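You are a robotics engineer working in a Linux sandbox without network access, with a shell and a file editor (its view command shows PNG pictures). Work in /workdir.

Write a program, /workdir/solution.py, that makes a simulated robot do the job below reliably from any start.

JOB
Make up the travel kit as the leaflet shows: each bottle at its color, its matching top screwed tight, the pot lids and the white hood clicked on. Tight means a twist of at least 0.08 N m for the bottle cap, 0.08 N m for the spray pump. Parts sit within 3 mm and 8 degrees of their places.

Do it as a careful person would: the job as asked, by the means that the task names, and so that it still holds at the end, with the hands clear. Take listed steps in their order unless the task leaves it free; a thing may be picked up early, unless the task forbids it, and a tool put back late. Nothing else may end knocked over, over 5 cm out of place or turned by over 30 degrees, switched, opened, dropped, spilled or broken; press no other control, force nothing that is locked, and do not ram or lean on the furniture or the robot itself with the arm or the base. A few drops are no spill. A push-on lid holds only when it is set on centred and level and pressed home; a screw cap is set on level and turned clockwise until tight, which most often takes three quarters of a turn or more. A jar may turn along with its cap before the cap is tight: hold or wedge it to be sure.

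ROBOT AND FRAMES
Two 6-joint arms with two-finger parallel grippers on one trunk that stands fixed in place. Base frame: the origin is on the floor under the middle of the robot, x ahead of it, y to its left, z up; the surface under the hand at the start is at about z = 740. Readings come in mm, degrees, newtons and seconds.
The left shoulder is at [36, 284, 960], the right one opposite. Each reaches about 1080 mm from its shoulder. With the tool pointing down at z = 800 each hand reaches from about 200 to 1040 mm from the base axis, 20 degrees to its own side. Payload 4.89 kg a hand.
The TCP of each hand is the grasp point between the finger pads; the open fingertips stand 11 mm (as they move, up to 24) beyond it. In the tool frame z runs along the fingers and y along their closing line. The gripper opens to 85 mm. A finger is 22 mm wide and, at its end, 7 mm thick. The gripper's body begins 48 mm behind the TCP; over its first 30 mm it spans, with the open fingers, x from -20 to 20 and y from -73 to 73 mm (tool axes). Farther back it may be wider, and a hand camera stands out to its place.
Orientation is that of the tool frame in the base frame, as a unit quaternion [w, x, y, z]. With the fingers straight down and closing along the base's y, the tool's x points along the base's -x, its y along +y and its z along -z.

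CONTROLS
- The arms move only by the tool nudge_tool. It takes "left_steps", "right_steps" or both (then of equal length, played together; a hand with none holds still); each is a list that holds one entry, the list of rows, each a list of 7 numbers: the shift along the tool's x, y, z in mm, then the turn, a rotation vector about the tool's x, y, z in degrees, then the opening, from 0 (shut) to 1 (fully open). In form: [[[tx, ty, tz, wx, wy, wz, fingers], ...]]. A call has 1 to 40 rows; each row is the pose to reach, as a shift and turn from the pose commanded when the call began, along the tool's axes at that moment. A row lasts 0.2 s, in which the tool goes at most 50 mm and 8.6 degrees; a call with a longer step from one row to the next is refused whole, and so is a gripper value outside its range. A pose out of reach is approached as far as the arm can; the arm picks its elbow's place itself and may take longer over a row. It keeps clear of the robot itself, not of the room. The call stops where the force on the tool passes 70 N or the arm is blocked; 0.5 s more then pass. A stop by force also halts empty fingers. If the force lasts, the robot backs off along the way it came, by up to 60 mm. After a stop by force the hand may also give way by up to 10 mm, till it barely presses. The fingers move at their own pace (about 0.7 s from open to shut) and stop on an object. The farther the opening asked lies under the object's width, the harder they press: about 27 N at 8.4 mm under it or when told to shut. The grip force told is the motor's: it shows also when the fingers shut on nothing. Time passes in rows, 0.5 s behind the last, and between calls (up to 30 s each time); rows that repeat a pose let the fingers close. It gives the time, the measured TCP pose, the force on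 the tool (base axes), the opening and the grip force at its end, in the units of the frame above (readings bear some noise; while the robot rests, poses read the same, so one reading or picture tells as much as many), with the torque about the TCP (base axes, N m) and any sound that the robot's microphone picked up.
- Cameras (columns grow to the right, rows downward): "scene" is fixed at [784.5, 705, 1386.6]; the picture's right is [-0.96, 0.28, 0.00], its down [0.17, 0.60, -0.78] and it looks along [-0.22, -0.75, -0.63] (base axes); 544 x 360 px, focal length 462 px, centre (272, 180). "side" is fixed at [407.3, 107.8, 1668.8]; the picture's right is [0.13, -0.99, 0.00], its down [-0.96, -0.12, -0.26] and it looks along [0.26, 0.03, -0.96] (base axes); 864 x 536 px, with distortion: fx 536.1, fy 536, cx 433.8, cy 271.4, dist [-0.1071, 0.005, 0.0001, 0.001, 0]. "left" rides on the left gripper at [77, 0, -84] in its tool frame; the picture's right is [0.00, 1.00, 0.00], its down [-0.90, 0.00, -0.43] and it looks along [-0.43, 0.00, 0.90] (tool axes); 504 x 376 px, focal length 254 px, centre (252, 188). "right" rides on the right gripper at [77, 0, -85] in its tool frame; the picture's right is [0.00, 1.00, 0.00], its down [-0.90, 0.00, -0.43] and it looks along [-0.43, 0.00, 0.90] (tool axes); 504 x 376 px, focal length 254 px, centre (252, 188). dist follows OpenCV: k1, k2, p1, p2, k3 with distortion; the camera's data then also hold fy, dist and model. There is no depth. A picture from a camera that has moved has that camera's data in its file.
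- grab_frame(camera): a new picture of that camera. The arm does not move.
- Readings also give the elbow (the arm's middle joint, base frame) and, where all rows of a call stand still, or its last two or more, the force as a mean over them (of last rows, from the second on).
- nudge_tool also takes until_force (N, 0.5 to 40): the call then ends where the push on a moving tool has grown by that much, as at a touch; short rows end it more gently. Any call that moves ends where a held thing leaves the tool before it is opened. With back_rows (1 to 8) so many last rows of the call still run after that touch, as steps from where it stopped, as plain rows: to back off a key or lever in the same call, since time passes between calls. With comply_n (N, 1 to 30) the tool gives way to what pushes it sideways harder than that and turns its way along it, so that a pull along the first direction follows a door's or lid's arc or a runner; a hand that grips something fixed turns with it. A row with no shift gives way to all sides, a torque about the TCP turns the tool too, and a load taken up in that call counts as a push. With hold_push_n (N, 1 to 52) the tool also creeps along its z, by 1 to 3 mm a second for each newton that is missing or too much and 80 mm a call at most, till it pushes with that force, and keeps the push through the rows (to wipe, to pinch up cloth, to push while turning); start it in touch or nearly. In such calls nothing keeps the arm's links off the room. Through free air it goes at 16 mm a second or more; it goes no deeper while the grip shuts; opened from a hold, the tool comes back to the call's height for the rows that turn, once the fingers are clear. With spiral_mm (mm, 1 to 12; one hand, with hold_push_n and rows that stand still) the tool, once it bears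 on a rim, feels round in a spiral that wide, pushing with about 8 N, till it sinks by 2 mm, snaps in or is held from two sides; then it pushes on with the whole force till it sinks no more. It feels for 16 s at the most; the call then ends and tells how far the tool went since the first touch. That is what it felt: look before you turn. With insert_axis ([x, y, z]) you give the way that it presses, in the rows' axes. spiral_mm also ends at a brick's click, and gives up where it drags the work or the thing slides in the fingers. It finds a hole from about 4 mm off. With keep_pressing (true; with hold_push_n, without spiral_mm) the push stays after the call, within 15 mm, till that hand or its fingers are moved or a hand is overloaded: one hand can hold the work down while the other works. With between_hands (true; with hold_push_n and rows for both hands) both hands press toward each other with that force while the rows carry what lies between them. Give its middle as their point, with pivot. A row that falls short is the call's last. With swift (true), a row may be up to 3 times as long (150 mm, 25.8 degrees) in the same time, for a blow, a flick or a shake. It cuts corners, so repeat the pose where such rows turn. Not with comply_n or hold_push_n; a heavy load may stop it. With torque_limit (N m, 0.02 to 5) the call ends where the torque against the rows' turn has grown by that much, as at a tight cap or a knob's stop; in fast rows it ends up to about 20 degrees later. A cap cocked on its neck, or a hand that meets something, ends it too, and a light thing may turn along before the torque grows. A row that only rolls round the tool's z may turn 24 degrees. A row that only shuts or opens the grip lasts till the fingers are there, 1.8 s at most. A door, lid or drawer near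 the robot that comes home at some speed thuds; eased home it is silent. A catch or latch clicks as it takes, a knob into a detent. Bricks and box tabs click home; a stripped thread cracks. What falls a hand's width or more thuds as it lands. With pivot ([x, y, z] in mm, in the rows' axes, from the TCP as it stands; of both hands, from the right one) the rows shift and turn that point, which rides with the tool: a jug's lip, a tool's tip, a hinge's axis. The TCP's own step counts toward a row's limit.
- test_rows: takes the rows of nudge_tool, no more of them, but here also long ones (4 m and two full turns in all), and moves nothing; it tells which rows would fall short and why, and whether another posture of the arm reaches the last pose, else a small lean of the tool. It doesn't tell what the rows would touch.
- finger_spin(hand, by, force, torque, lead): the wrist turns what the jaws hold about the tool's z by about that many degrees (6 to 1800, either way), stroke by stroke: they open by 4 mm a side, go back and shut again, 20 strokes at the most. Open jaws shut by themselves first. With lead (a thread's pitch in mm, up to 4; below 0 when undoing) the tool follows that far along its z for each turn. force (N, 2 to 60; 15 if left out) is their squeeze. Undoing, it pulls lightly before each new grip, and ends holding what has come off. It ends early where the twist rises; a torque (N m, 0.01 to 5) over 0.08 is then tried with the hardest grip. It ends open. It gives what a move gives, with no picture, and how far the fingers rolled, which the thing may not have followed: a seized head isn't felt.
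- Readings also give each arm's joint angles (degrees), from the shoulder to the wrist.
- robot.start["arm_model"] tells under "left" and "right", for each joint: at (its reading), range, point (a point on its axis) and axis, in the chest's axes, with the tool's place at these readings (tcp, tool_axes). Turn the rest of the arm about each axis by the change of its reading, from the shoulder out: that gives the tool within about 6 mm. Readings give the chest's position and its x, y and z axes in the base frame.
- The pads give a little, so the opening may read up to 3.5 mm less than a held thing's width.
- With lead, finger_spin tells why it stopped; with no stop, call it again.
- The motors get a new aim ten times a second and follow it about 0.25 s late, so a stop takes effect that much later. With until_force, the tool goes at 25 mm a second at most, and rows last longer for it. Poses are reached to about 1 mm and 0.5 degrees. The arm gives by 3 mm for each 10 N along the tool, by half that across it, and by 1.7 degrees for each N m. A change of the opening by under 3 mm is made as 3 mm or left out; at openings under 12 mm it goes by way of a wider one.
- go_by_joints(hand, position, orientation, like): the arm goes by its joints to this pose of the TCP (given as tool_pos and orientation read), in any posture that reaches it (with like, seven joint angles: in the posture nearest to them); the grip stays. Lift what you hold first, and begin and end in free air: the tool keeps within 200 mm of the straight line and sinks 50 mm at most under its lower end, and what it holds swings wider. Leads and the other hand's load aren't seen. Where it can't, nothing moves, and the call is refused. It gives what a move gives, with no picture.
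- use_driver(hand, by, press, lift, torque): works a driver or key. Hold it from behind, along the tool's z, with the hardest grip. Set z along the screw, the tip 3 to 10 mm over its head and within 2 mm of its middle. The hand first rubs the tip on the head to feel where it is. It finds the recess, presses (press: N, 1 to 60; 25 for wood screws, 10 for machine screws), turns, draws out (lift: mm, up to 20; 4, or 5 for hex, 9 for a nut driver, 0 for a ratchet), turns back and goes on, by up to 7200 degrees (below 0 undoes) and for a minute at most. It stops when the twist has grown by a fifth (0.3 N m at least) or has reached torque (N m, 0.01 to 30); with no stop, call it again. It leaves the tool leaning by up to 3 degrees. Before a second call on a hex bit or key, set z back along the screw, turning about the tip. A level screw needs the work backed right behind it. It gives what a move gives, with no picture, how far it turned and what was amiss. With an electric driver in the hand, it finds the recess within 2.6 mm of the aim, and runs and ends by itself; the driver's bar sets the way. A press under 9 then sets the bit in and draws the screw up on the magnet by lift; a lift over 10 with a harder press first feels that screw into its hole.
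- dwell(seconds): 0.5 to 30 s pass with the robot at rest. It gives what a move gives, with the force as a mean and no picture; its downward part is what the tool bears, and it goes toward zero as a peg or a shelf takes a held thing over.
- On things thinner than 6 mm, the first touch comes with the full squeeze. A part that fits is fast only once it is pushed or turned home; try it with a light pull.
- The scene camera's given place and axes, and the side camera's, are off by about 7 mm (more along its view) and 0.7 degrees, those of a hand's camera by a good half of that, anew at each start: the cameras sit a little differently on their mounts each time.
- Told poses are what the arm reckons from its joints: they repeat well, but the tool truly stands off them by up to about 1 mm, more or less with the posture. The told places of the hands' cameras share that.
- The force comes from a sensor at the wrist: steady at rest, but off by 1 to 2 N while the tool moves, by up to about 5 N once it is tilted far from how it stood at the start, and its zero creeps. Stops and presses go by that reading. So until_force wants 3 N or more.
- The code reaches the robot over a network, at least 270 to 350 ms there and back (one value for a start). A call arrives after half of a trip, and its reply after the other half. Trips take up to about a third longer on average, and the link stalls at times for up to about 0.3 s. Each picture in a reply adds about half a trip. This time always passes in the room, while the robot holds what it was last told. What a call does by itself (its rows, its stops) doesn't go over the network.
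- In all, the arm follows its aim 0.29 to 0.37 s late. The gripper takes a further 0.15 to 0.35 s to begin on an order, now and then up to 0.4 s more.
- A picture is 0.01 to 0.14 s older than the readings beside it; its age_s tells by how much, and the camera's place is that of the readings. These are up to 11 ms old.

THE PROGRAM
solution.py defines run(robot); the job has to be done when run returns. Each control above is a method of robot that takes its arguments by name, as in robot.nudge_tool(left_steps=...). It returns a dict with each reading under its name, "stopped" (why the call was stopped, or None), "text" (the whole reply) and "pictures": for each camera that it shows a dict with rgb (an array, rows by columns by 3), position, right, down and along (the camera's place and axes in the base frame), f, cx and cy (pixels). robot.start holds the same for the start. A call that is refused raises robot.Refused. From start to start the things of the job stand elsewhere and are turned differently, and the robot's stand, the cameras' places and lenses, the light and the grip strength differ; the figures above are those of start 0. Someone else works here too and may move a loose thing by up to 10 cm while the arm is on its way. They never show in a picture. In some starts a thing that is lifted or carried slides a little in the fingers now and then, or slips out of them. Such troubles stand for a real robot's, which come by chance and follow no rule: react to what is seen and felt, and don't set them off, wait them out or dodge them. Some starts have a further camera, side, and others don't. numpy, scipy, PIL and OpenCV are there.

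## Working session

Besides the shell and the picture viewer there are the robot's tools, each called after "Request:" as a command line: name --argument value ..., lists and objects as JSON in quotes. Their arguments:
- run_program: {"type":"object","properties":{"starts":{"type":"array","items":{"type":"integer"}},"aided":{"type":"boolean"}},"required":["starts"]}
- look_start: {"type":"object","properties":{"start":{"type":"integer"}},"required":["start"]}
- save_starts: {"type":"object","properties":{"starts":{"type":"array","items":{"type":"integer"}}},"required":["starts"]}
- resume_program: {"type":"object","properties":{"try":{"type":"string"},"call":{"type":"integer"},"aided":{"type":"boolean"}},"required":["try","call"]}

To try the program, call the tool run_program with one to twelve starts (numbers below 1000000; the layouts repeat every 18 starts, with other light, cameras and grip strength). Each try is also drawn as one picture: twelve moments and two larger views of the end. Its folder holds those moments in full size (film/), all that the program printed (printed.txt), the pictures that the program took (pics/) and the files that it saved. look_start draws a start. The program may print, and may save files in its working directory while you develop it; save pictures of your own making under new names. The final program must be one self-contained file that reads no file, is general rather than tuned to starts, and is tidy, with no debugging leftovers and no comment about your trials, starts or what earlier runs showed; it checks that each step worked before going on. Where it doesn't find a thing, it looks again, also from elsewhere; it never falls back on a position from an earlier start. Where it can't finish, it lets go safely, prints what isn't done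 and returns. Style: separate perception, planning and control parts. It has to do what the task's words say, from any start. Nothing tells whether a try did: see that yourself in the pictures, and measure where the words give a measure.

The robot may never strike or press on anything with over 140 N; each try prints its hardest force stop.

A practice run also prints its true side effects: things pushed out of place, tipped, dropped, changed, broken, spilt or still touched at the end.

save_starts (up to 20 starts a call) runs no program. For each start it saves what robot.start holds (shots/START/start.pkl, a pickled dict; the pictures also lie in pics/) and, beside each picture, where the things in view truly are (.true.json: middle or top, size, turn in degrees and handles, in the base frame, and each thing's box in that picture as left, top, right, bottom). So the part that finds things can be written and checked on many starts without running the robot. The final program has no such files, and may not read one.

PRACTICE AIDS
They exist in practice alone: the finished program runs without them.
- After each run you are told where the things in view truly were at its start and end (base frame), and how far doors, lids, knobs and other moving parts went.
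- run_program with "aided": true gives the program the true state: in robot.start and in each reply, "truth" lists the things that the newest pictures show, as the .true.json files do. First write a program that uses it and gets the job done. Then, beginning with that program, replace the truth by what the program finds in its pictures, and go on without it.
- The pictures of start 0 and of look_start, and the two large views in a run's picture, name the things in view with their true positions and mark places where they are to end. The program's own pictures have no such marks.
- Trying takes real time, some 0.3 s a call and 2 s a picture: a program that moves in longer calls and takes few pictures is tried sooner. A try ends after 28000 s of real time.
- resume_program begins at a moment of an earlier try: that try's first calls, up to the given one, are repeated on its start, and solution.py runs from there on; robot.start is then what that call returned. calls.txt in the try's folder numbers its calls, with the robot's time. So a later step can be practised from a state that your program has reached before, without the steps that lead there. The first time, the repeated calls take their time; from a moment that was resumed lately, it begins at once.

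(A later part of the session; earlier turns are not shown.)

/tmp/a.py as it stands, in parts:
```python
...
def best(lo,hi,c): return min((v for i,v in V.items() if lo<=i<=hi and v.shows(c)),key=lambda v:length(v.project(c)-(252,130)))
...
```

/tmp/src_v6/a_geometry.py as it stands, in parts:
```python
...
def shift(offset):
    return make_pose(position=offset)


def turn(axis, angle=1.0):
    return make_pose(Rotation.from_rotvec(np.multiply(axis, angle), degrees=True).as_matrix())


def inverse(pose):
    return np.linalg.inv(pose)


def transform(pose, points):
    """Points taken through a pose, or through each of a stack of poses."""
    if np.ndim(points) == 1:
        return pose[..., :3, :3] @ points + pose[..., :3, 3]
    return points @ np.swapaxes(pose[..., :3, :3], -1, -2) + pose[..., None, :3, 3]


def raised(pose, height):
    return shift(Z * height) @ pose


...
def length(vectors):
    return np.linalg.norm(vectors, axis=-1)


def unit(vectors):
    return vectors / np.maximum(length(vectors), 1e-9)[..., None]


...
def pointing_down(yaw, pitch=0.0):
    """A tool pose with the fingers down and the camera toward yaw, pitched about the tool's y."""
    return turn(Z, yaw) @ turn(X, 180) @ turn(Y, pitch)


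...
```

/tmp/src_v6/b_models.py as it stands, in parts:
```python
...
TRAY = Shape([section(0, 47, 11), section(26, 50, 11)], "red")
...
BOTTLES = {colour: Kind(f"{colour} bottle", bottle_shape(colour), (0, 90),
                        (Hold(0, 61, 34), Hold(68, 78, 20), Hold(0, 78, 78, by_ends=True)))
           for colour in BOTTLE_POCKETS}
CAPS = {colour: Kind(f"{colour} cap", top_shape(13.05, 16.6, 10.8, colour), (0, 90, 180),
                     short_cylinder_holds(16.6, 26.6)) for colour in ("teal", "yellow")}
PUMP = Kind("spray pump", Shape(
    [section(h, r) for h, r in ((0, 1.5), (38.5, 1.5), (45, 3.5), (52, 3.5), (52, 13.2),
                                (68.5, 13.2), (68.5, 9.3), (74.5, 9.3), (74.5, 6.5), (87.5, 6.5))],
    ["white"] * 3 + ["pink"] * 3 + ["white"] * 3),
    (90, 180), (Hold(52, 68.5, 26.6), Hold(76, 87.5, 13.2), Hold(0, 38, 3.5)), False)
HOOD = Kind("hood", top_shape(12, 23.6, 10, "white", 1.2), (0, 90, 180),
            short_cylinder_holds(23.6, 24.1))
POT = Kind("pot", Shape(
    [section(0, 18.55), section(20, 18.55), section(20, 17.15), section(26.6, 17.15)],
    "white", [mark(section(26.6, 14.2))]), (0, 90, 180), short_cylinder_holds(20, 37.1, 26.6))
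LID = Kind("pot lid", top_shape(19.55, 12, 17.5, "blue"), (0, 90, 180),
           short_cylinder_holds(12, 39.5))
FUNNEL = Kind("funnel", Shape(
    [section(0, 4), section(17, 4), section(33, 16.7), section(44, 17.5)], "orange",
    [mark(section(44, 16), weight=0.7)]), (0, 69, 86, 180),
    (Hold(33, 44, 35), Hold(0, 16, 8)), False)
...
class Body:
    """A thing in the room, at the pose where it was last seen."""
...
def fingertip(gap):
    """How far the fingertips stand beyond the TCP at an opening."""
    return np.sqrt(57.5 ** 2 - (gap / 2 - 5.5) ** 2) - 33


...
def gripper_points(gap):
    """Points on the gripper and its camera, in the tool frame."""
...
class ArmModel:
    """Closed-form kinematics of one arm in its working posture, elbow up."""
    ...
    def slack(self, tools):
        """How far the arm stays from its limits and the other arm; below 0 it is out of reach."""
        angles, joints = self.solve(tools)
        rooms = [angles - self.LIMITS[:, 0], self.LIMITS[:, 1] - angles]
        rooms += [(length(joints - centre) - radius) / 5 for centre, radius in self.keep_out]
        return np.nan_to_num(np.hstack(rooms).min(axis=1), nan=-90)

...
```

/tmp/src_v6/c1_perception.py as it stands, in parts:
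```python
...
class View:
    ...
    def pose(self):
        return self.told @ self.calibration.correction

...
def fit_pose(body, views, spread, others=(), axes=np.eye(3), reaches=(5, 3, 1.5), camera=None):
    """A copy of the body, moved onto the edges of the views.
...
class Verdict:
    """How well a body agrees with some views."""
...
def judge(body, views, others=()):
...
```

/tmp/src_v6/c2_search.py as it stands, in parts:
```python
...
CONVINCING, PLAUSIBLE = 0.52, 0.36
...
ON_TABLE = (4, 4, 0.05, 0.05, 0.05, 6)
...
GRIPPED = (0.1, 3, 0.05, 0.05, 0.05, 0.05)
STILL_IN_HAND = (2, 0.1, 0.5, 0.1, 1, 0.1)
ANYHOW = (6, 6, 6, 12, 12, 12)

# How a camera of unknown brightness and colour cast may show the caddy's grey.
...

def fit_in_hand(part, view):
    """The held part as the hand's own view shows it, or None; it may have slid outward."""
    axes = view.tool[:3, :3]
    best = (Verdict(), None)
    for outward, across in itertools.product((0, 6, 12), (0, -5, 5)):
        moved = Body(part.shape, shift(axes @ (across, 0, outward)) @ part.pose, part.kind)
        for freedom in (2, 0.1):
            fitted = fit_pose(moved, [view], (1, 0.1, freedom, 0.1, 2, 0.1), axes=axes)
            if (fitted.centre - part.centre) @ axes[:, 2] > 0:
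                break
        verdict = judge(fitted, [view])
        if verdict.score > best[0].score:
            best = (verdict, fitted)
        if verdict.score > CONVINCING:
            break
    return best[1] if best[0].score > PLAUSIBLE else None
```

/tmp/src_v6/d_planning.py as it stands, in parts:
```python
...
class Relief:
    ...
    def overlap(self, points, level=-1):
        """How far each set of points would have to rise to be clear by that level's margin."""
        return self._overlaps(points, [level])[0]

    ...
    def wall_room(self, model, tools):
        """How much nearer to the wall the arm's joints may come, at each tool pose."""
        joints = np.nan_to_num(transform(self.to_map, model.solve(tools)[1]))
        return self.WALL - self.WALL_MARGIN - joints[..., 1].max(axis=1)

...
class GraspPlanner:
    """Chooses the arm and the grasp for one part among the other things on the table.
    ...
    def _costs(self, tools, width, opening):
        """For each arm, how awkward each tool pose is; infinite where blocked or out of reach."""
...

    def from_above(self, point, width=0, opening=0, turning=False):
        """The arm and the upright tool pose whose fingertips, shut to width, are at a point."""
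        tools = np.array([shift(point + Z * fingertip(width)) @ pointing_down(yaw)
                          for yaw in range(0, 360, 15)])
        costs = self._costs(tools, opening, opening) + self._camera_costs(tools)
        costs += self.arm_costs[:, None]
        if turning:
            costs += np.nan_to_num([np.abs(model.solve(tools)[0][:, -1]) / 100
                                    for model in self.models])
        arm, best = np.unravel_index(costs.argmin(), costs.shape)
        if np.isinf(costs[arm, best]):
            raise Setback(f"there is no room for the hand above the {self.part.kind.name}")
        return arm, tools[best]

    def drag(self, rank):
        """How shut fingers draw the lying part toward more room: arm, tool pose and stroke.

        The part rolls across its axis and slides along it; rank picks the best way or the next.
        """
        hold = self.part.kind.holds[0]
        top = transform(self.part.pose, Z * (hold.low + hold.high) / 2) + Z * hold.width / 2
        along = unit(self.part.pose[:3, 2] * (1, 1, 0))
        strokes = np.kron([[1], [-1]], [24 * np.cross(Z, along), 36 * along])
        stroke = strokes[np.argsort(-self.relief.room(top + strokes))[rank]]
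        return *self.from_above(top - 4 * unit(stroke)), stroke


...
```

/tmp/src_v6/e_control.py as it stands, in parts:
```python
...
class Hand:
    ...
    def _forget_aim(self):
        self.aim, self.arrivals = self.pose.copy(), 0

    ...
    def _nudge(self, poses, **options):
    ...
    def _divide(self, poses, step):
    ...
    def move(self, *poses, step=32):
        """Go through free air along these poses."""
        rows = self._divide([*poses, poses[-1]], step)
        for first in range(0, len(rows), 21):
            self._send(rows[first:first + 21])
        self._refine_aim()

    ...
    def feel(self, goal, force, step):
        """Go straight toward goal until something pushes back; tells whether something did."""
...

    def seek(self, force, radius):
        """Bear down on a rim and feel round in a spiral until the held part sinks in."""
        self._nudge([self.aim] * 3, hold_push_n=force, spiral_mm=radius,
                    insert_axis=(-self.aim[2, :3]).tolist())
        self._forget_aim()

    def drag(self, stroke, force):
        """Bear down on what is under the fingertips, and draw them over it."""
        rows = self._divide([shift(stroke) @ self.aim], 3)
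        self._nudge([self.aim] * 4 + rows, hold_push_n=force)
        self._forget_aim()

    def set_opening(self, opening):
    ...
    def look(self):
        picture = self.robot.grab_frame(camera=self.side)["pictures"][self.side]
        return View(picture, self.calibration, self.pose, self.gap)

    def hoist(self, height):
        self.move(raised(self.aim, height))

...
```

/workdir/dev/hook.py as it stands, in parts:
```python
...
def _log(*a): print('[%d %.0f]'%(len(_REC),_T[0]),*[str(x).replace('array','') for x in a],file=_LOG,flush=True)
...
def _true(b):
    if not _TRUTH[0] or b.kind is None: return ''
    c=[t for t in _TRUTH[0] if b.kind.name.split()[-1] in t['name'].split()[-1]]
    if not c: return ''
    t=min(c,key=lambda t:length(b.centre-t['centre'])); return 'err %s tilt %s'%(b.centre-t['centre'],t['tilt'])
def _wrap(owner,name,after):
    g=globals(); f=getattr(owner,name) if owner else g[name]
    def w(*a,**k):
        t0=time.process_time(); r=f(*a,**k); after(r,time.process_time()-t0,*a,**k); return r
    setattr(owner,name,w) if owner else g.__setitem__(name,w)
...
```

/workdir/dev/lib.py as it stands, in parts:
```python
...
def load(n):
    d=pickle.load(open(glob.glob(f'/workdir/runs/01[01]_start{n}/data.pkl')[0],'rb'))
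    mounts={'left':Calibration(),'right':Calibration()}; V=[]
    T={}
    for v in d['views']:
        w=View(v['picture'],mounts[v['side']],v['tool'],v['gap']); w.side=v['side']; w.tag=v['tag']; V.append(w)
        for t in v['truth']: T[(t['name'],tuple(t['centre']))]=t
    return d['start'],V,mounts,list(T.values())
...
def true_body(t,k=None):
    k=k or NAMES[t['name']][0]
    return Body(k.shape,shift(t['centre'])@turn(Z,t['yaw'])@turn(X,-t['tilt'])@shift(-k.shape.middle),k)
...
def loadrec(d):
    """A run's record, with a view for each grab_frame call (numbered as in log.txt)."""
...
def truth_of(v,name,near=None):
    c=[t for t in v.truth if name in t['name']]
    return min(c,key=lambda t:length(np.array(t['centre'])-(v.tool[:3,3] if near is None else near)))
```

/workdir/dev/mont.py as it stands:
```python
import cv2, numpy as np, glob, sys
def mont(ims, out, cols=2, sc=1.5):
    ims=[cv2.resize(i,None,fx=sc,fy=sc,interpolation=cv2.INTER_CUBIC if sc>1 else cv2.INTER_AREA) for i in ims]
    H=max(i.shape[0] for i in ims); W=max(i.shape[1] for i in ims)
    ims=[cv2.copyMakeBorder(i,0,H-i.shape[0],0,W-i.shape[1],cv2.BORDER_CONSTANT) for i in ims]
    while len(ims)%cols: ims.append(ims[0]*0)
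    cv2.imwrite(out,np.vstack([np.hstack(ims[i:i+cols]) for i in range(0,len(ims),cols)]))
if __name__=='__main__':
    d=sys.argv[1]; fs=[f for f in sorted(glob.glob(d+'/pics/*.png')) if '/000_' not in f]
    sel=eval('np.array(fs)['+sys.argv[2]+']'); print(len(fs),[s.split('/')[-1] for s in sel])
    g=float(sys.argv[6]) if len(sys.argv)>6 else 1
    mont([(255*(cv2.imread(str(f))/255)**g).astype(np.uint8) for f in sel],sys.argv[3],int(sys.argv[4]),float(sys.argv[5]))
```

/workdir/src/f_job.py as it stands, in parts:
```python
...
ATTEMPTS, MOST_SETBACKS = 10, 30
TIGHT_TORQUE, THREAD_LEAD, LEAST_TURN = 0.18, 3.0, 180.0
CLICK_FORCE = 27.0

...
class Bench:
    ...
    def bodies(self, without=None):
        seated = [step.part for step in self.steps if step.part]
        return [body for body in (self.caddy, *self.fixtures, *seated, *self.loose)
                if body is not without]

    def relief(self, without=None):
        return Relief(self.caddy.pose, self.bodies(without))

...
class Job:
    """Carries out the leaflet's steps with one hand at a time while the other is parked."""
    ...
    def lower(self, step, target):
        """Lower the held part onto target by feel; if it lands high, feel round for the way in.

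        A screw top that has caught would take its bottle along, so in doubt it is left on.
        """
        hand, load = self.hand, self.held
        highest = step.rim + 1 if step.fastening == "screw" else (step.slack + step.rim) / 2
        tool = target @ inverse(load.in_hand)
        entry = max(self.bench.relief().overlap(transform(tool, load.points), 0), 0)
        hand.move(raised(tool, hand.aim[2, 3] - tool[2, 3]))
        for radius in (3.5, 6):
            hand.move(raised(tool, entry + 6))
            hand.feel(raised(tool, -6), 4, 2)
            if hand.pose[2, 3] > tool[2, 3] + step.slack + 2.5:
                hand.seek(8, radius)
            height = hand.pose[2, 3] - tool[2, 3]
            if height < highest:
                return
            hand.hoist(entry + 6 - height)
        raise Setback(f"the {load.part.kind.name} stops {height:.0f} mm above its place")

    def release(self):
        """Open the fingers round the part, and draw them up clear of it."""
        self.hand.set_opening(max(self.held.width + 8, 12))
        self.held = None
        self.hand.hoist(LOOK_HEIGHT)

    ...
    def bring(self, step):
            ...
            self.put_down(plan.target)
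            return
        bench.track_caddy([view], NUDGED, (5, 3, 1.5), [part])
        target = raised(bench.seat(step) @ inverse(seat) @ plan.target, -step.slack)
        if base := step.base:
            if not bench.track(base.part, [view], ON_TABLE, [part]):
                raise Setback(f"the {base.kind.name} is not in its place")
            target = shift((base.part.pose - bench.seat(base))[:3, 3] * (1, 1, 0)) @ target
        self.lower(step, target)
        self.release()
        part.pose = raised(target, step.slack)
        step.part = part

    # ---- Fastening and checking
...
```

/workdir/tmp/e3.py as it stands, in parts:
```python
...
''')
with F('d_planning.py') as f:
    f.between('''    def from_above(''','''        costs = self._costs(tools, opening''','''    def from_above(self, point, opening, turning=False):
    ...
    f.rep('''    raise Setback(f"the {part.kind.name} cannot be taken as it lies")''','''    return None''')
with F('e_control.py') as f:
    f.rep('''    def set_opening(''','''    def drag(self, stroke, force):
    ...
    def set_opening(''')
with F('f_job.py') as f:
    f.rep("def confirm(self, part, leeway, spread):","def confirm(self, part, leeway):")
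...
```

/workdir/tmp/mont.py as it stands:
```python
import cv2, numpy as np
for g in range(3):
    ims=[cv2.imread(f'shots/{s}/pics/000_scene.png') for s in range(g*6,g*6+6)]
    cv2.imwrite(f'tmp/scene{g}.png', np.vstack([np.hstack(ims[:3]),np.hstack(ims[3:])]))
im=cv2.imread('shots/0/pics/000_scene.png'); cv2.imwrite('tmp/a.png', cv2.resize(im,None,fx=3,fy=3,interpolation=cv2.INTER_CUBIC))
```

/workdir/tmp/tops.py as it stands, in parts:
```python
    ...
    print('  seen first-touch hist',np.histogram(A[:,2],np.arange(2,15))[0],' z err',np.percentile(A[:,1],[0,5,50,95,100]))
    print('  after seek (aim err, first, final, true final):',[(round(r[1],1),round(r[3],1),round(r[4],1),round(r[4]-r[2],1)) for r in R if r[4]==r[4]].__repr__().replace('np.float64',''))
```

View /workdir/tmp/o.png

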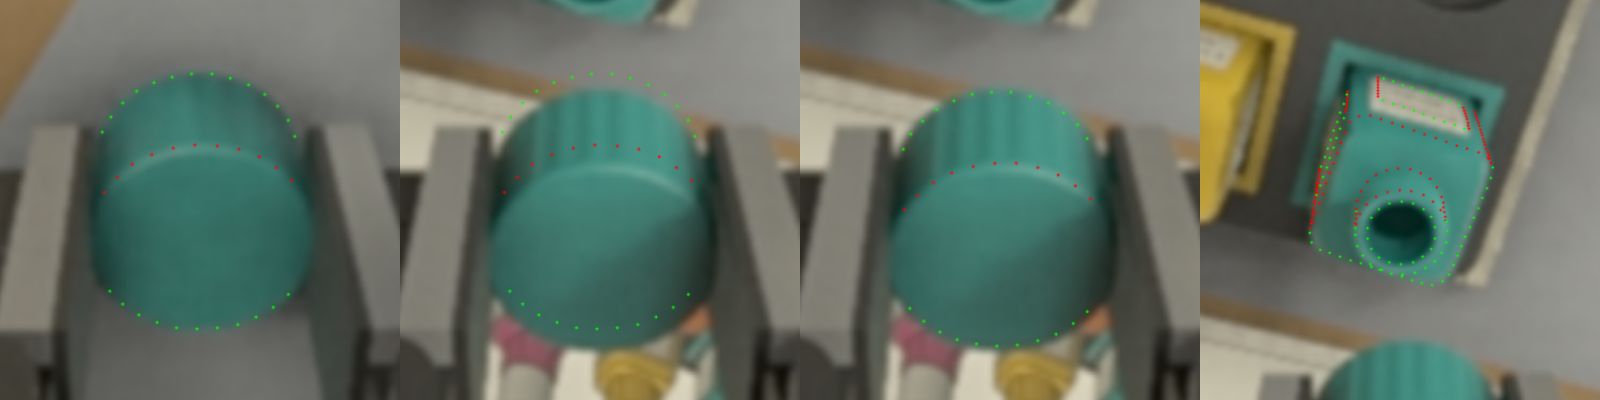

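```bash
cd /workdir; export OMP_NUM_THREADS=1; cat > tmp/slips.py <<'E'
import glob,re,pickle,sys,numpy as np
from scipy.spatial.transform import Rotation
np.set_printoptions(suppress=True,precision=1)
out=[];n=0
for d in sorted(glob.glob('/workdir/runs/02[5-9]_*')+glob.glob('/workdir/runs/03[0-37]_*')):
    try: L=open(d+'/log.txt').read().split('\n'); st,rec=pickle.load(open(d+'/rec.pkl','rb'))[:2]
    except Exception: continue
    name=None
    for l in L:
        if ' PLAN ' in l: name=re.split(r' \d',l.split('PLAN ')[1])[0]
        if ' grip True' in l: g=int(l.split()[0][1:])
        if ' inhand ' in l:
            c=int(l.split()[0][1:]); P=[]
            for i in (g,c-1):
                k,kw,o=rec[i]
                if k!='grab_frame' or 'truth' not in o: break
                h=kw['camera']; p=next(r[2] for r in rec[i::-1] if f'{h}_tool_pos' in r[2]); w,x,y,z=p[f'{h}_orientation']; R=Rotation.from_quat([x,y,z,w]).as_matrix()
                T=[(np.array(t['centre'])-p[f'{h}_tool_pos'])@R for t in o['truth'] if name.split()[-1]==t['name'].split()[-1]]
                tl=[t['tilt'] for t in o['truth'] if name.split()[-1]==t['name'].split()[-1]]
                if not T: break
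                j=np.argmin([np.linalg.norm(t) for t in T]); P.append((T[j],tl[j],np.degrees(np.arccos(-R[2,2]))))
            if len(P)==2:
                n+=1; s=P[1][0]-P[0][0]
                if 2.4<np.linalg.norm(s)<30: out.append(f"{d[-8:]} {name} {s} tilt {P[0][1]}>{P[1][1]} lean {P[0][2]:.0f}>{P[1][2]:.0f}")
print(n,len(out)); print('\n'.join(out))
E
python3 tmp/slips.py | cut -c1-110
```

```text
/workdir/tmp/slips.py:21: RuntimeWarning: invalid value encountered in arccos
  j=np.argmin([np.linalg.norm(t) for t in T]); P.append((T[j],tl[j],np.degrees(np.arccos(-R[2,2]))))
Traceback (most recent call last):
  File "/workdir/tmp/slips.py", line 15, in <module>
    k,kw,o=rec[i]
           ~~~^^^
IndexError: list index out of range
```

```bash
cd /workdir; export OMP_NUM_THREADS=1; sed -i 's/                k,kw,o=rec\[i\]/                if i>=len(rec): break\n                k,kw,o=rec[i]/; s/np.arccos(-R\[2,2\])/np.arccos(min(1,-R[2,2]))/' tmp/slips.py; python3 tmp/slips.py | cut -c1-110 | head -70
```

```text
766 13
start102 spray pump [ 2.6 -0.1  0.2] tilt 90>1 lean 42>50
start102 pink bottle [-2.8  0.9 -0.5] tilt 90>3 lean 50>40
start102 hood [ 1.8 -0.9  1.5] tilt 89>1 lean 45>45
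start102 pink bottle [ 2.1 -1.9  0.5] tilt 90>1 lean 45>45
start102 spray pump [ 2.2 -1.5 -1.4] tilt 90>1 lean 42>50
start131 yellow bottle [-0.5 -1.2  3.9] tilt 0>0 lean 0>0
start145 pink bottle [ 0.5 -0.8  3.4] tilt 0>0 lean 0>0
start146 spray pump [ 1.1  1.9 -1.5] tilt 90>0 lean 40>50
start147 pink bottle [ 0.9 -0.1  3.6] tilt 0>0 lean 0>0
start150 pot [-1.1  0.3 -6.4] tilt 0>0 lean 0>0
start151 pot [-0.8  0.6 -3. ] tilt 0>0 lean 0>0
start158 pink bottle [1.  0.1 2.6] tilt 0>1 lean 0>0
start160 spray pump [-1.6  1.1  2. ] tilt 90>5 lean 42>50
```

```bash
cd /workdir; export OMP_NUM_THREADS=1; cat > tmp/inhand2.py <<'E'
exec(open('/workdir/dev/lib.py').read())
import re,collections
KINDS={k.name:k for k in [*BOTTLES.values(),*CAPS.values(),PUMP,HOOD,POT,LID,FUNNEL]}
def variant(spread,starts):
    def f(part,view):
        axes=view.tool[:3,:3]; best=(Verdict(),None)
        for across,outward in itertools.product((0,-5,5),starts):
            moved=Body(part.shape,shift(axes@(across,0,outward))@part.pose,part.kind)
            fitted=fit_pose(moved,[view],spread,axes=axes); verdict=judge(fitted,[view])
            if verdict.score>best[0].score: best=(verdict,fitted)
            if verdict.score>CONVINCING: break
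        return best[1] if best[0].score>PLAUSIBLE else None
    return f
F={'old':fit_in_hand,'1/2':variant((1,.1,2,.1,2,.1),(0,6,-6,12)),'.3/3':variant((.3,.1,3,.1,2,.1),(0,6,-6,12)),'.15/3':variant((.15,.1,3,.1,2,.1),(0,6,-6,12)),'.15/3/1':variant((.15,.1,3,.1,1,.1),(0,6,-6,12))}
E=collections.defaultdict(list)
for d in sorted(glob.glob('/workdir/runs/033_*')+glob.glob('/workdir/runs/032_start1[45][01567]')):
    st,rec,V,caddy=loadrec(d.split('/')[-1]); name=None
    for l in open(d+'/log.txt'):
        if ' PLAN ' in l: name=re.split(r' \d',l.split('PLAN ')[1])[0]
        if ' grip True' in l: g=int(l.split()[0][1:])+1
        if ' inhand ' in l and g in V:
            a,b=V[g],V[int(l.split()[0][1:])]; K=KINDS[name]
            try: ta,tb=(truth_of(v,name.split()[-1]) for v in (a,b))
            except ValueError: continue
            if max(length(np.array(t['centre'])-v.tool[:3,3]) for t,v in ((ta,a),(tb,b)))>60: continue
            if ta['tilt']>8:
                if tb['tilt']>8: continue
                p=fit_pose(true_body(tb,K),[b],(.5,.5,.5,2,2,2)); true=np.zeros(3); inh=inverse(b.tool)@p.pose; tag='lean'
            else:
                p=fit_pose(true_body(ta,K),[a],ON_TABLE); p=fit_pose(p,[a],STILL_IN_HAND,axes=a.tool[:3,:3]); inh=inverse(a.tool)@p.pose; tag='up'
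                true=transform(inverse(b.tool),np.array(tb['centre']))-transform(inverse(a.tool),np.array(ta['centre']))
                if abs(true[2])<2.4: true=np.zeros(3)
                true[:2]=0
            for s in (0,4,-4):
                q=Body(K.shape,b.tool@shift((0,0,-s))@inh,K)
                for n,f in F.items():
                    r=f(q,b); e=(r.centre-q.centre)@b.tool[:3,:3]-true-(0,0,s) if r else np.full(3,np.nan)
                    E[n,s].append((name,*e))
    del rec,V
for (n,s),R in E.items():
    A=np.abs(np.array([r[1:] for r in R],float)); T=np.array([('cap' in r[0] or 'pump' in r[0]) for r in R])
    print(n,s,len(R),'none',np.isnan(A[:,0]).sum(),'x',np.nanpercentile(A[:,0],[50,95,100]),'z',np.nanpercentile(A[:,2],[50,95,100]),'| tops x',np.nanpercentile(A[T,0],[50,95,100]),'z',np.nanpercentile(A[T,2],[50,95,100]))
E
time python3 tmp/inhand2.py 2>&1 | sort | cut -c1-200
```

```text
.15/3 -4 205 none 0 x [0.05 0.28 4.96] z [0.54 2.12 7.65] | tops x [0.03 0.08 0.13] z [0.47 2.   5.23]
.15/3 0 205 none 0 x [0.05 0.29 4.95] z [0.56 1.93 7.61] | tops x [0.03 0.07 0.12] z [0.41 1.7  2.5 ]
.15/3 4 205 none 0 x [0.05 0.31 4.98] z [0.54 2.   7.8 ] | tops x [0.02 0.07 0.11] z [0.36 1.67 2.47]
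.15/3/1 -4 205 none 0 x [0.05 0.29 4.93] z [0.53 1.78 7.26] | tops x [0.03 0.08 0.14] z [0.48 1.76 4.01]
.15/3/1 0 205 none 0 x [0.05 0.29 4.94] z [0.56 1.76 7.32] | tops x [0.03 0.07 0.13] z [0.41 1.5  2.51]
.15/3/1 4 205 none 0 x [0.05 0.3  4.94] z [0.55 1.85 7.47] | tops x [0.02 0.07 0.13] z [0.41 1.46 2.47]
.3/3 -4 205 none 0 x [0.16 0.78 4.85] z [0.5  1.78 7.49] | tops x [0.11 0.29 0.46] z [0.48 1.95 5.28]
.3/3 0 205 none 0 x [0.15 0.81 4.85] z [0.52 1.72 7.4 ] | tops x [0.09 0.24 0.42] z [0.44 1.59 2.43]
.3/3 4 205 none 0 x [0.15 0.83 4.89] z [0.45 1.71 7.53] | tops x [0.08 0.23 0.41] z [0.44 1.53 2.36]
1/2 -4 205 none 0 x [0.47 1.61 3.2 ] z [0.51 1.72 5.5 ] | tops x [0.53 1.43 1.89] z [0.92 2.09 5.25]
1/2 0 205 none 0 x [0.43 1.63 3.89] z [0.43 1.46 5.99] | tops x [0.33 0.93 1.56] z [0.45 1.34 2.05]
1/2 4 205 none 0 x [0.48 1.9  4.77] z [0.45 1.83 7.38] | tops x [0.27 1.18 1.32] z [0.32 1.09 1.96]
old -4 205 none 0 x [2.38 3.59 4.63] z [ 3.94  3.99 10.37] | tops x [2.7  3.82 4.63] z [3.95 3.98 5.25]
old 0 205 none 0 x [0.43 1.52 2.2 ] z [0.1  1.2  6.38] | tops x [0.33 1.18 1.56] z [0.39 1.26 2.05]
old 4 205 none 0 x [0.48 1.9  2.55] z [0.45 1.84 4.03] | tops x [0.27 1.18 1.32] z [0.32 1.09 1.96]
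real	0m30.414s
user	0m30.010s
sys	0m0.400s
```

```bash
cd /workdir; export OMP_NUM_THREADS=1; sed -e "s/^F={.*/F={'old':fit_in_hand,'.4\/3':variant((.4,.1,3,.1,1.5,.1),(0,6,-6,12))}/" -e "s/^\(  *\)E\[n,s\].append((name,\*e))/&\n\1if s==0 and (abs(e[0])>1.5 or abs(e[2])>2.4): print('OUT',n,d[-8:],g,name,tag,e,true,round(judge(r,[b]).score,2),round(judge(q,[b]).score,2))/" tmp/inhand2.py > tmp/inhand3.py; python3 tmp/inhand3.py 2>&1 | sort | cut -c1-170
cat > tmp/s173b.py <<'E'
exec(open('/workdir/dev/lib.py').read())
st,rec,V,caddy=loadrec('037_start173')
models=[ArmModel(s,st) for s in ('left','right')]
K=CAPS['teal']; tray=Body(TRAY,caddy.pose@shift((-303,20,0)))
cap=Body(K.shape,shift((911,-43,753.5))@turn(Z,-22)@turn(X,90)@shift(-K.shape.middle),K); print(transform(inverse(caddy.pose),cap.centre))
g=GraspPlanner(models,[0,0],caddy.pose,[caddy,tray,cap],cap)
for lean in (0,15,25,35,45):
    tools=np.array([shift(cap.centre+Z*13)@turn(caddy.pose[:3,0],lean)@pointing_down(y)@shift(-Z*fingertip(0)) for y in range(0,360,15)])
    print(lean,'finite',np.isfinite(g._costs(tools,0,0)).sum(1),'relief',g.relief.overlap(transform(tools,gripper_points(0)),0).min().round(1),'slack',[m.slack(tools).max().round() for m in models],'wall',[g.relief.wall_room(m,tools).max().round() for m in models])
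E
python3 tmp/s173b.py | sed 's/np.float64//g'; grep -n "def \|^if\|argv" dev/sim.py | head -40
```

```text
.4/3 -4 205 none 0 x [0.22 0.99 4.69] z [0.46 1.53 7.16] | tops x [0.17 0.44 0.73] z [0.47 1.86 5.1 ]
.4/3 0 205 none 0 x [0.21 1.   4.77] z [0.44 1.35 7.31] | tops x [0.13 0.38 0.7 ] z [0.43 1.47 2.38]
.4/3 4 205 none 0 x [0.22 1.03 4.73] z [0.44 1.51 7.23] | tops x [0.12 0.35 0.65] z [0.43 1.47 2.27]
OUT .4/3 start145 68 teal bottle up [1.05 0.14 3.49] [0. 0. 0.] 0.65 0.38
OUT .4/3 start151 252 pot lid up [ 4.77 -0.05 -7.31] [0. 0. 0.] 0.49 0.32
OUT .4/3 start156 208 hood up [ 4.61  0.02 -4.69] [0. 0. 0.] 0.64 0.42
OUT old start145 68 teal bottle up [1.44 0.14 2.97] [0. 0. 0.] 0.65 0.38
OUT old start146 225 hood up [ 1.55 -0.11  0.21] [0. 0. 0.] 0.6 0.18
OUT old start146 248 pot up [ 1.71 -0.03  0.41] [0. 0. 0.] 0.72 0.24
OUT old start146 265 pot up [ 1.57  0.2  -0.01] [0. 0. 0.] 0.69 0.32
OUT old start146 282 pot lid up [1.64 0.02 0.26] [0. 0. 0.] 0.75 0.26
OUT old start146 286 pot lid up [ 1.74 -0.12  0.01] [0. 0. 0.] 0.71 0.32
OUT old start146 330 funnel up [ 1.62 -0.13 -0.02] [0. 0. 0.] 0.59 0.35
OUT old start147 182 spray pump up [-1.52 -0.38  1.08] [0. 0. 0.] 0.55 0.38
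OUT old start150 278 pot up [-2.04  0.18  6.38] [ 0.   0.  -6.4] 0.55 0.32
OUT old start151 234 pot up [-2.2  -0.18  2.97] [ 0.  0. -3.] 0.5 0.29
OUT old start155 81 yellow bottle up [ 1.51 -0.12  0.01] [0. 0. 0.] 0.67 0.42
OUT old start156 113 teal cap up [-1.56  0.08  0.58] [0. 0. 0.] 0.84 0.5
OUT old start156 95 pink bottle up [-1.56 -0.68  0.79] [0. 0. 0.] 0.6 0.3
old -4 205 none 0 x [2.38 3.59 4.63] z [ 3.94  3.99 10.37] | tops x [2.7  3.82 4.63] z [3.95 3.98 5.25]
old 0 205 none 0 x [0.43 1.52 2.2 ] z [0.1  1.2  6.38] | tops x [0.33 1.18 1.56] z [0.39 1.26 2.05]
old 4 205 none 0 x [0.48 1.9  2.55] z [0.45 1.84 4.03] | tops x [0.27 1.18 1.32] z [0.32 1.09 1.96]
[-235.12   87.57   14.24]
0 finite [0 0] relief -22.3 slack [(-90.0), (-90.0)] wall [(122.0), (55.0)]
15 finite [22  0] relief -23.3 slack [(12.0), (9.0)] wall [(191.0), (113.0)]
25 finite [ 0 22] relief -22.1 slack [(30.0), (16.0)] wall [(235.0), (150.0)]
35 finite [ 0 14] relief -20.9 slack [(39.0), (21.0)] wall [(275.0), (184.0)]
45 finite [ 0 10] relief -19.9 slack [(38.0), (22.0)] wall [(311.0), (213.0)]
4:def layout(n,flip=False):
20:def drop(b,part,rng,reach=70):
30:def describe(b,p): return '%s at %s tilt %.0f az %.0f'%(p.kind.name,transform(inverse(b.caddy.pose),p.centre).round(),p.tilt,azimuth((inverse(b.caddy.pose)@p.pose)[:3,2]))
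31:def solve(b,models,step,part,log):
43:def trial(n,flip,rng=None,which=None):
53:if __name__=='__main__':
54:    if sys.argv[1]=='all':
58:        rng=np.random.default_rng(int(sys.argv[1])); cnt=collections.Counter(); tot=collections.Counter()
59:        for k in range(int(sys.argv[2])):
```

```bash
cd /workdir; export OMP_NUM_THREADS=1; python3 - <<'E'
import sys; sys.path.insert(0,'/workdir/dev'); from ed import F
s=open('/workdir/src/c2_search.py').read()
i=s.index('def fit_in_hand')
s=s[:i]+'''def fit_in_hand(part, view):
    """The held part as the hand's own view shows it, or None; it may have slid in the fingers."""
    axes = view.tool[:3, :3]
    best, found = PLAUSIBLE, None
    for across in (0, -5, 5):
        for along in (0, 6, -6, 12):
            moved = replace(part, pose=shift(axes @ (across, 0, along)) @ part.pose)
            fitted = fit_pose(moved, [view], SLID_IN_HAND, axes=axes)
            if (score := judge(fitted, [view]).score) > best:
                best, found = score, fitted
            if best > CONVINCING:
                break
        if found:
            break
    return found


def likeliest(bodies, view, others):
    """Of several guesses at one body: the index of the one that the view bears out, and its fit."""
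    fits = [fit_pose(body, [view], ON_TABLE, others, reaches=(3, 1.5)) for body in bodies]
    index = np.argmax([judge(fitted, [view], others).score - length(fitted.centre - body.centre) / 30
                       for body, fitted in zip(bodies, fits)])
    return index, fits[index]
'''
s=s.replace('''STILL_IN_HAND = (2, 0.1, 0.5, 0.1, 1, 0.1)
''','''STILL_IN_HAND = (2, 0.1, 0.5, 0.1, 1, 0.1)
SLID_IN_HAND = (0.4, 0.1, 3, 0.1, 1.5, 0.1)
''')
open('/workdir/src/c2_search.py','w').write(s)
with F('d_planning.py') as f:
    f.rep('''    def from_above(self, point, width=0, opening=0, turning=False):
        """The arm and the upright tool pose whose fingertips, shut to width, are at a point."""
        tools = np.array([shift(point + Z * fingertip(width)) @ pointing_down(yaw)
                          for yaw in range(0, 360, 15)])
''','''    def from_above(self, point, width=0, opening=0, turning=False, pitches=(0,)):
        """The arm and the tool pose whose fingertips, shut to width, are lowest at a point."""
        tools = np.array([shift(point) @ pointing_down(yaw, pitch)
                          @ shift((11 * np.sign(pitch), 0, -fingertip(width)))
                          for yaw in range(0, 360, 15) for pitch in pitches])
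''')
    f.rep('''        return *self.from_above(top - 4 * unit(stroke)), stroke
''','''        return *self.from_above(top - 4 * unit(stroke), pitches=range(-36, 37, 12)), stroke
''')
with F('e_control.py') as f:
    f.rep('''    def seek(self, force, radius):
        """Bear down on a rim and feel round in a spiral until the held part sinks in."""
        self._nudge([self.aim] * 3, hold_push_n=force, spiral_mm=radius,
                    insert_axis=(-self.aim[2, :3]).tolist())
        self._forget_aim()

    def drag(self, stroke, force):
        """Bear down on what is under the fingertips, and draw them over it."""
        rows = self._divide([shift(stroke) @ self.aim], 3)
        self._nudge([self.aim] * 4 + rows, hold_push_n=force)
        self._forget_aim()
''','''    def _bear_down(self, poses, force, **options):
        self._nudge(poses, hold_push_n=force, insert_axis=(-self.aim[2, :3]).tolist(), **options)
        self._forget_aim()

    def seek(self, force, radius):
        """Bear down on a rim and feel round in a spiral until the held part sinks in."""
        self._bear_down([self.aim] * 3, force, spiral_mm=radius)

    def drag(self, stroke, force):
        """Bear down on what is under the fingertips, and draw them over it."""
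        self._bear_down([self.aim] * 4 + self._divide([shift(stroke) @ self.aim], 3), force)
''')
with F('f_job.py') as f:
    f.rep('TIGHT_TORQUE, THREAD_LEAD, LEAST_TURN = 0.18, 3.0, 180.0\n','TIGHT_TORQUE, THREAD_LEAD, LEAST_TURN, TRIAL_LIFT = 0.18, 3.0, 180.0, 12.0\n')
    f.rep('''        """Lower the held part onto target by feel; if it lands high, feel round for the way in.

        A screw top that has caught would take its bottle along, so in doubt it is left on.
        """
        hand, load = self.hand, self.held
        highest = step.rim + 1 if step.fastening == "screw" else (step.slack + step.rim) / 2
        tool = target @ inverse(load.in_hand)
''','''        """Lower the held part onto target by feel; if it lands high, feel round for the way in.

        A screw top is only brought down to its bottle's neck, which would follow such feeling.
        """
        hand, load = self.hand, self.held
        landed, highest = step.slack + 2.5, (step.slack + step.rim) / 2
        if step.fastening == "screw":
            landed = highest = step.rim + 5
        tool = target @ inverse(load.in_hand)
''')
    f.rep('''            if hand.pose[2, 3] > tool[2, 3] + step.slack + 2.5:
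''','''            if hand.pose[2, 3] > tool[2, 3] + landed:
''')
    f.rep('''    def release(self):
''','''    def catch_thread(self, step):
        """See that the held screw top has caught its thread, and does not rest on the neck's rim.

        One that has caught lifts its bottle a little in the pocket; any other is aimed anew.
        """
        hand, top, bottle = self.hand, self.held.part, step.base.part
        mouth = Z * top.kind.holds[0].low
        for _ in range(4):
            hand.hoist(TRIAL_LIFT)
            view = hand.look()
            top.pose = hand.pose @ self.held.appearance
            lifted = replace(bottle, pose=raised(bottle.pose, TRIAL_LIFT))
            caught, seen = likeliest([bottle, lifted], view, [*self.bench.bodies(bottle), top])
            if not caught:
                neck = transform(seen.pose, Z * seen.shape.height)
                top.pose = raised(top.pose, (neck - transform(top.pose, mouth))[2] + TRIAL_LIFT)
                miss = transform(fit_pose(top, [view], ON_TABLE).pose, mouth) - neck
                hand.move(shift(-miss * (1, 1, 0)) @ hand.aim)
            hand.feel(raised(hand.aim, -TRIAL_LIFT - step.rim), 4, 2)
            if caught:
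                return

    def release(self):
''')
    f.rep('''        self.lower(step, target)
        self.release()
''','''        self.lower(step, target)
        if step.fastening == "screw":
            self.catch_thread(step)
        self.release()
''')
E
awk 'length>100' src/*.py
sed -e "s/^F={.*/F={'new':fit_in_hand}/" tmp/inhand3.py > tmp/inhand4.py; python3 tmp/inhand4.py 2>&1 | sort | cut -c1-170
```

```text
    index = np.argmax([judge(fitted, [view], others).score - length(fitted.centre - body.centre) / 30
OUT new start145 68 teal bottle up [1.05 0.14 3.49] [0. 0. 0.] 0.65 0.38
new -4 205 none 0 x [0.22 0.92 1.22] z [0.46 1.38 5.1 ] | tops x [0.17 0.44 0.73] z [0.47 1.86 5.1 ]
new 0 205 none 0 x [0.21 0.91 1.26] z [0.44 1.26 3.49] | tops x [0.13 0.38 0.7 ] z [0.43 1.47 2.38]
new 4 205 none 0 x [0.22 0.99 1.49] z [0.43 1.27 3.55] | tops x [0.12 0.35 0.65] z [0.43 1.47 2.27]
```

```bash
cd /workdir; export OMP_NUM_THREADS=1; python3 - <<'E'
import sys; sys.path.insert(0,'/workdir/dev'); from ed import F
with F('c2_search.py') as f:
    f.rep('''    index = np.argmax([judge(fitted, [view], others).score - length(fitted.centre - body.centre) / 30
                       for body, fitted in zip(bodies, fits)])
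    return index, fits[index]
''','''    merits = [judge(fitted, [view], others).score - length(fitted.centre - body.centre) / 30
              for body, fitted in zip(bodies, fits)]
    return np.argmax(merits), fits[np.argmax(merits)]
''')
with F('f_job.py') as f:
    f.rep('''    def catch_thread(self, step):
        """See that the held screw top has caught its thread, and does not rest on the neck's rim.

        One that has caught lifts its bottle a little in the pocket; any other is aimed anew.
        """
        hand, top, bottle = self.hand, self.held.part, step.base.part
        mouth = Z * top.kind.holds[0].low
        for _ in range(4):
            hand.hoist(TRIAL_LIFT)
            view = hand.look()
            top.pose = hand.pose @ self.held.appearance
''','''    def catch_thread(self, step, target):
        """Where the held screw top stands high, see that it does not rest on the neck's rim.

        One that has caught its thread lifts the bottle a little; any other is aimed anew.
        """
        hand, top, bottle = self.hand, self.held.part, step.base.part
        mouth = Z * top.kind.holds[0].low
        for _ in range(4):
            if (hand.pose @ self.held.in_hand - target)[2, 3] < step.slack + 2.5:
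                return
            hand.hoist(TRIAL_LIFT)
            view = hand.look()
            top.pose = hand.pose @ self.held.in_hand
''')
    f.rep('self.catch_thread(step)\n','self.catch_thread(step, target)\n')
E
cat > dev/hook_misaim.py <<'E'

_rng=np.random.default_rng(int(time.time()))
_lower=Job.lower
def _lower2(s,step,target):
    if step.fastening=='screw' and _rng.random()<.7:
        a=_rng.uniform(0,6.28); r=_rng.uniform(2.5,4); _log('MISAIM',step.kind.name,round(r,1)); target=shift((r*np.cos(a),r*np.sin(a),0))@target
    return _lower(s,step,target)
Job.lower=_lower2
E
cat >> dev/hook.py <<'E'
def _lk(r,t,bodies,view,others):
    fits=[fit_pose(b,[view],ON_TABLE,others,reaches=(3,1.5)) for b in bodies]
    _log('  LIFT caught',r[0],[(round(float(judge(f,[view],others).score),2),round(float(length(f.centre-b.centre)),1)) for f,b in zip(fits,bodies)],_true(r[1]),'top',_true(others[-1]))
_wrap(None,'likeliest',_lk)
E
python3 dev/build.py dev/hook.py dev/hook_misaim.py; awk 'length>100' src/*.py; python3 -c "import ast;ast.parse(open('/workdir/solution.py').read())"
```

```text
(no output)
```

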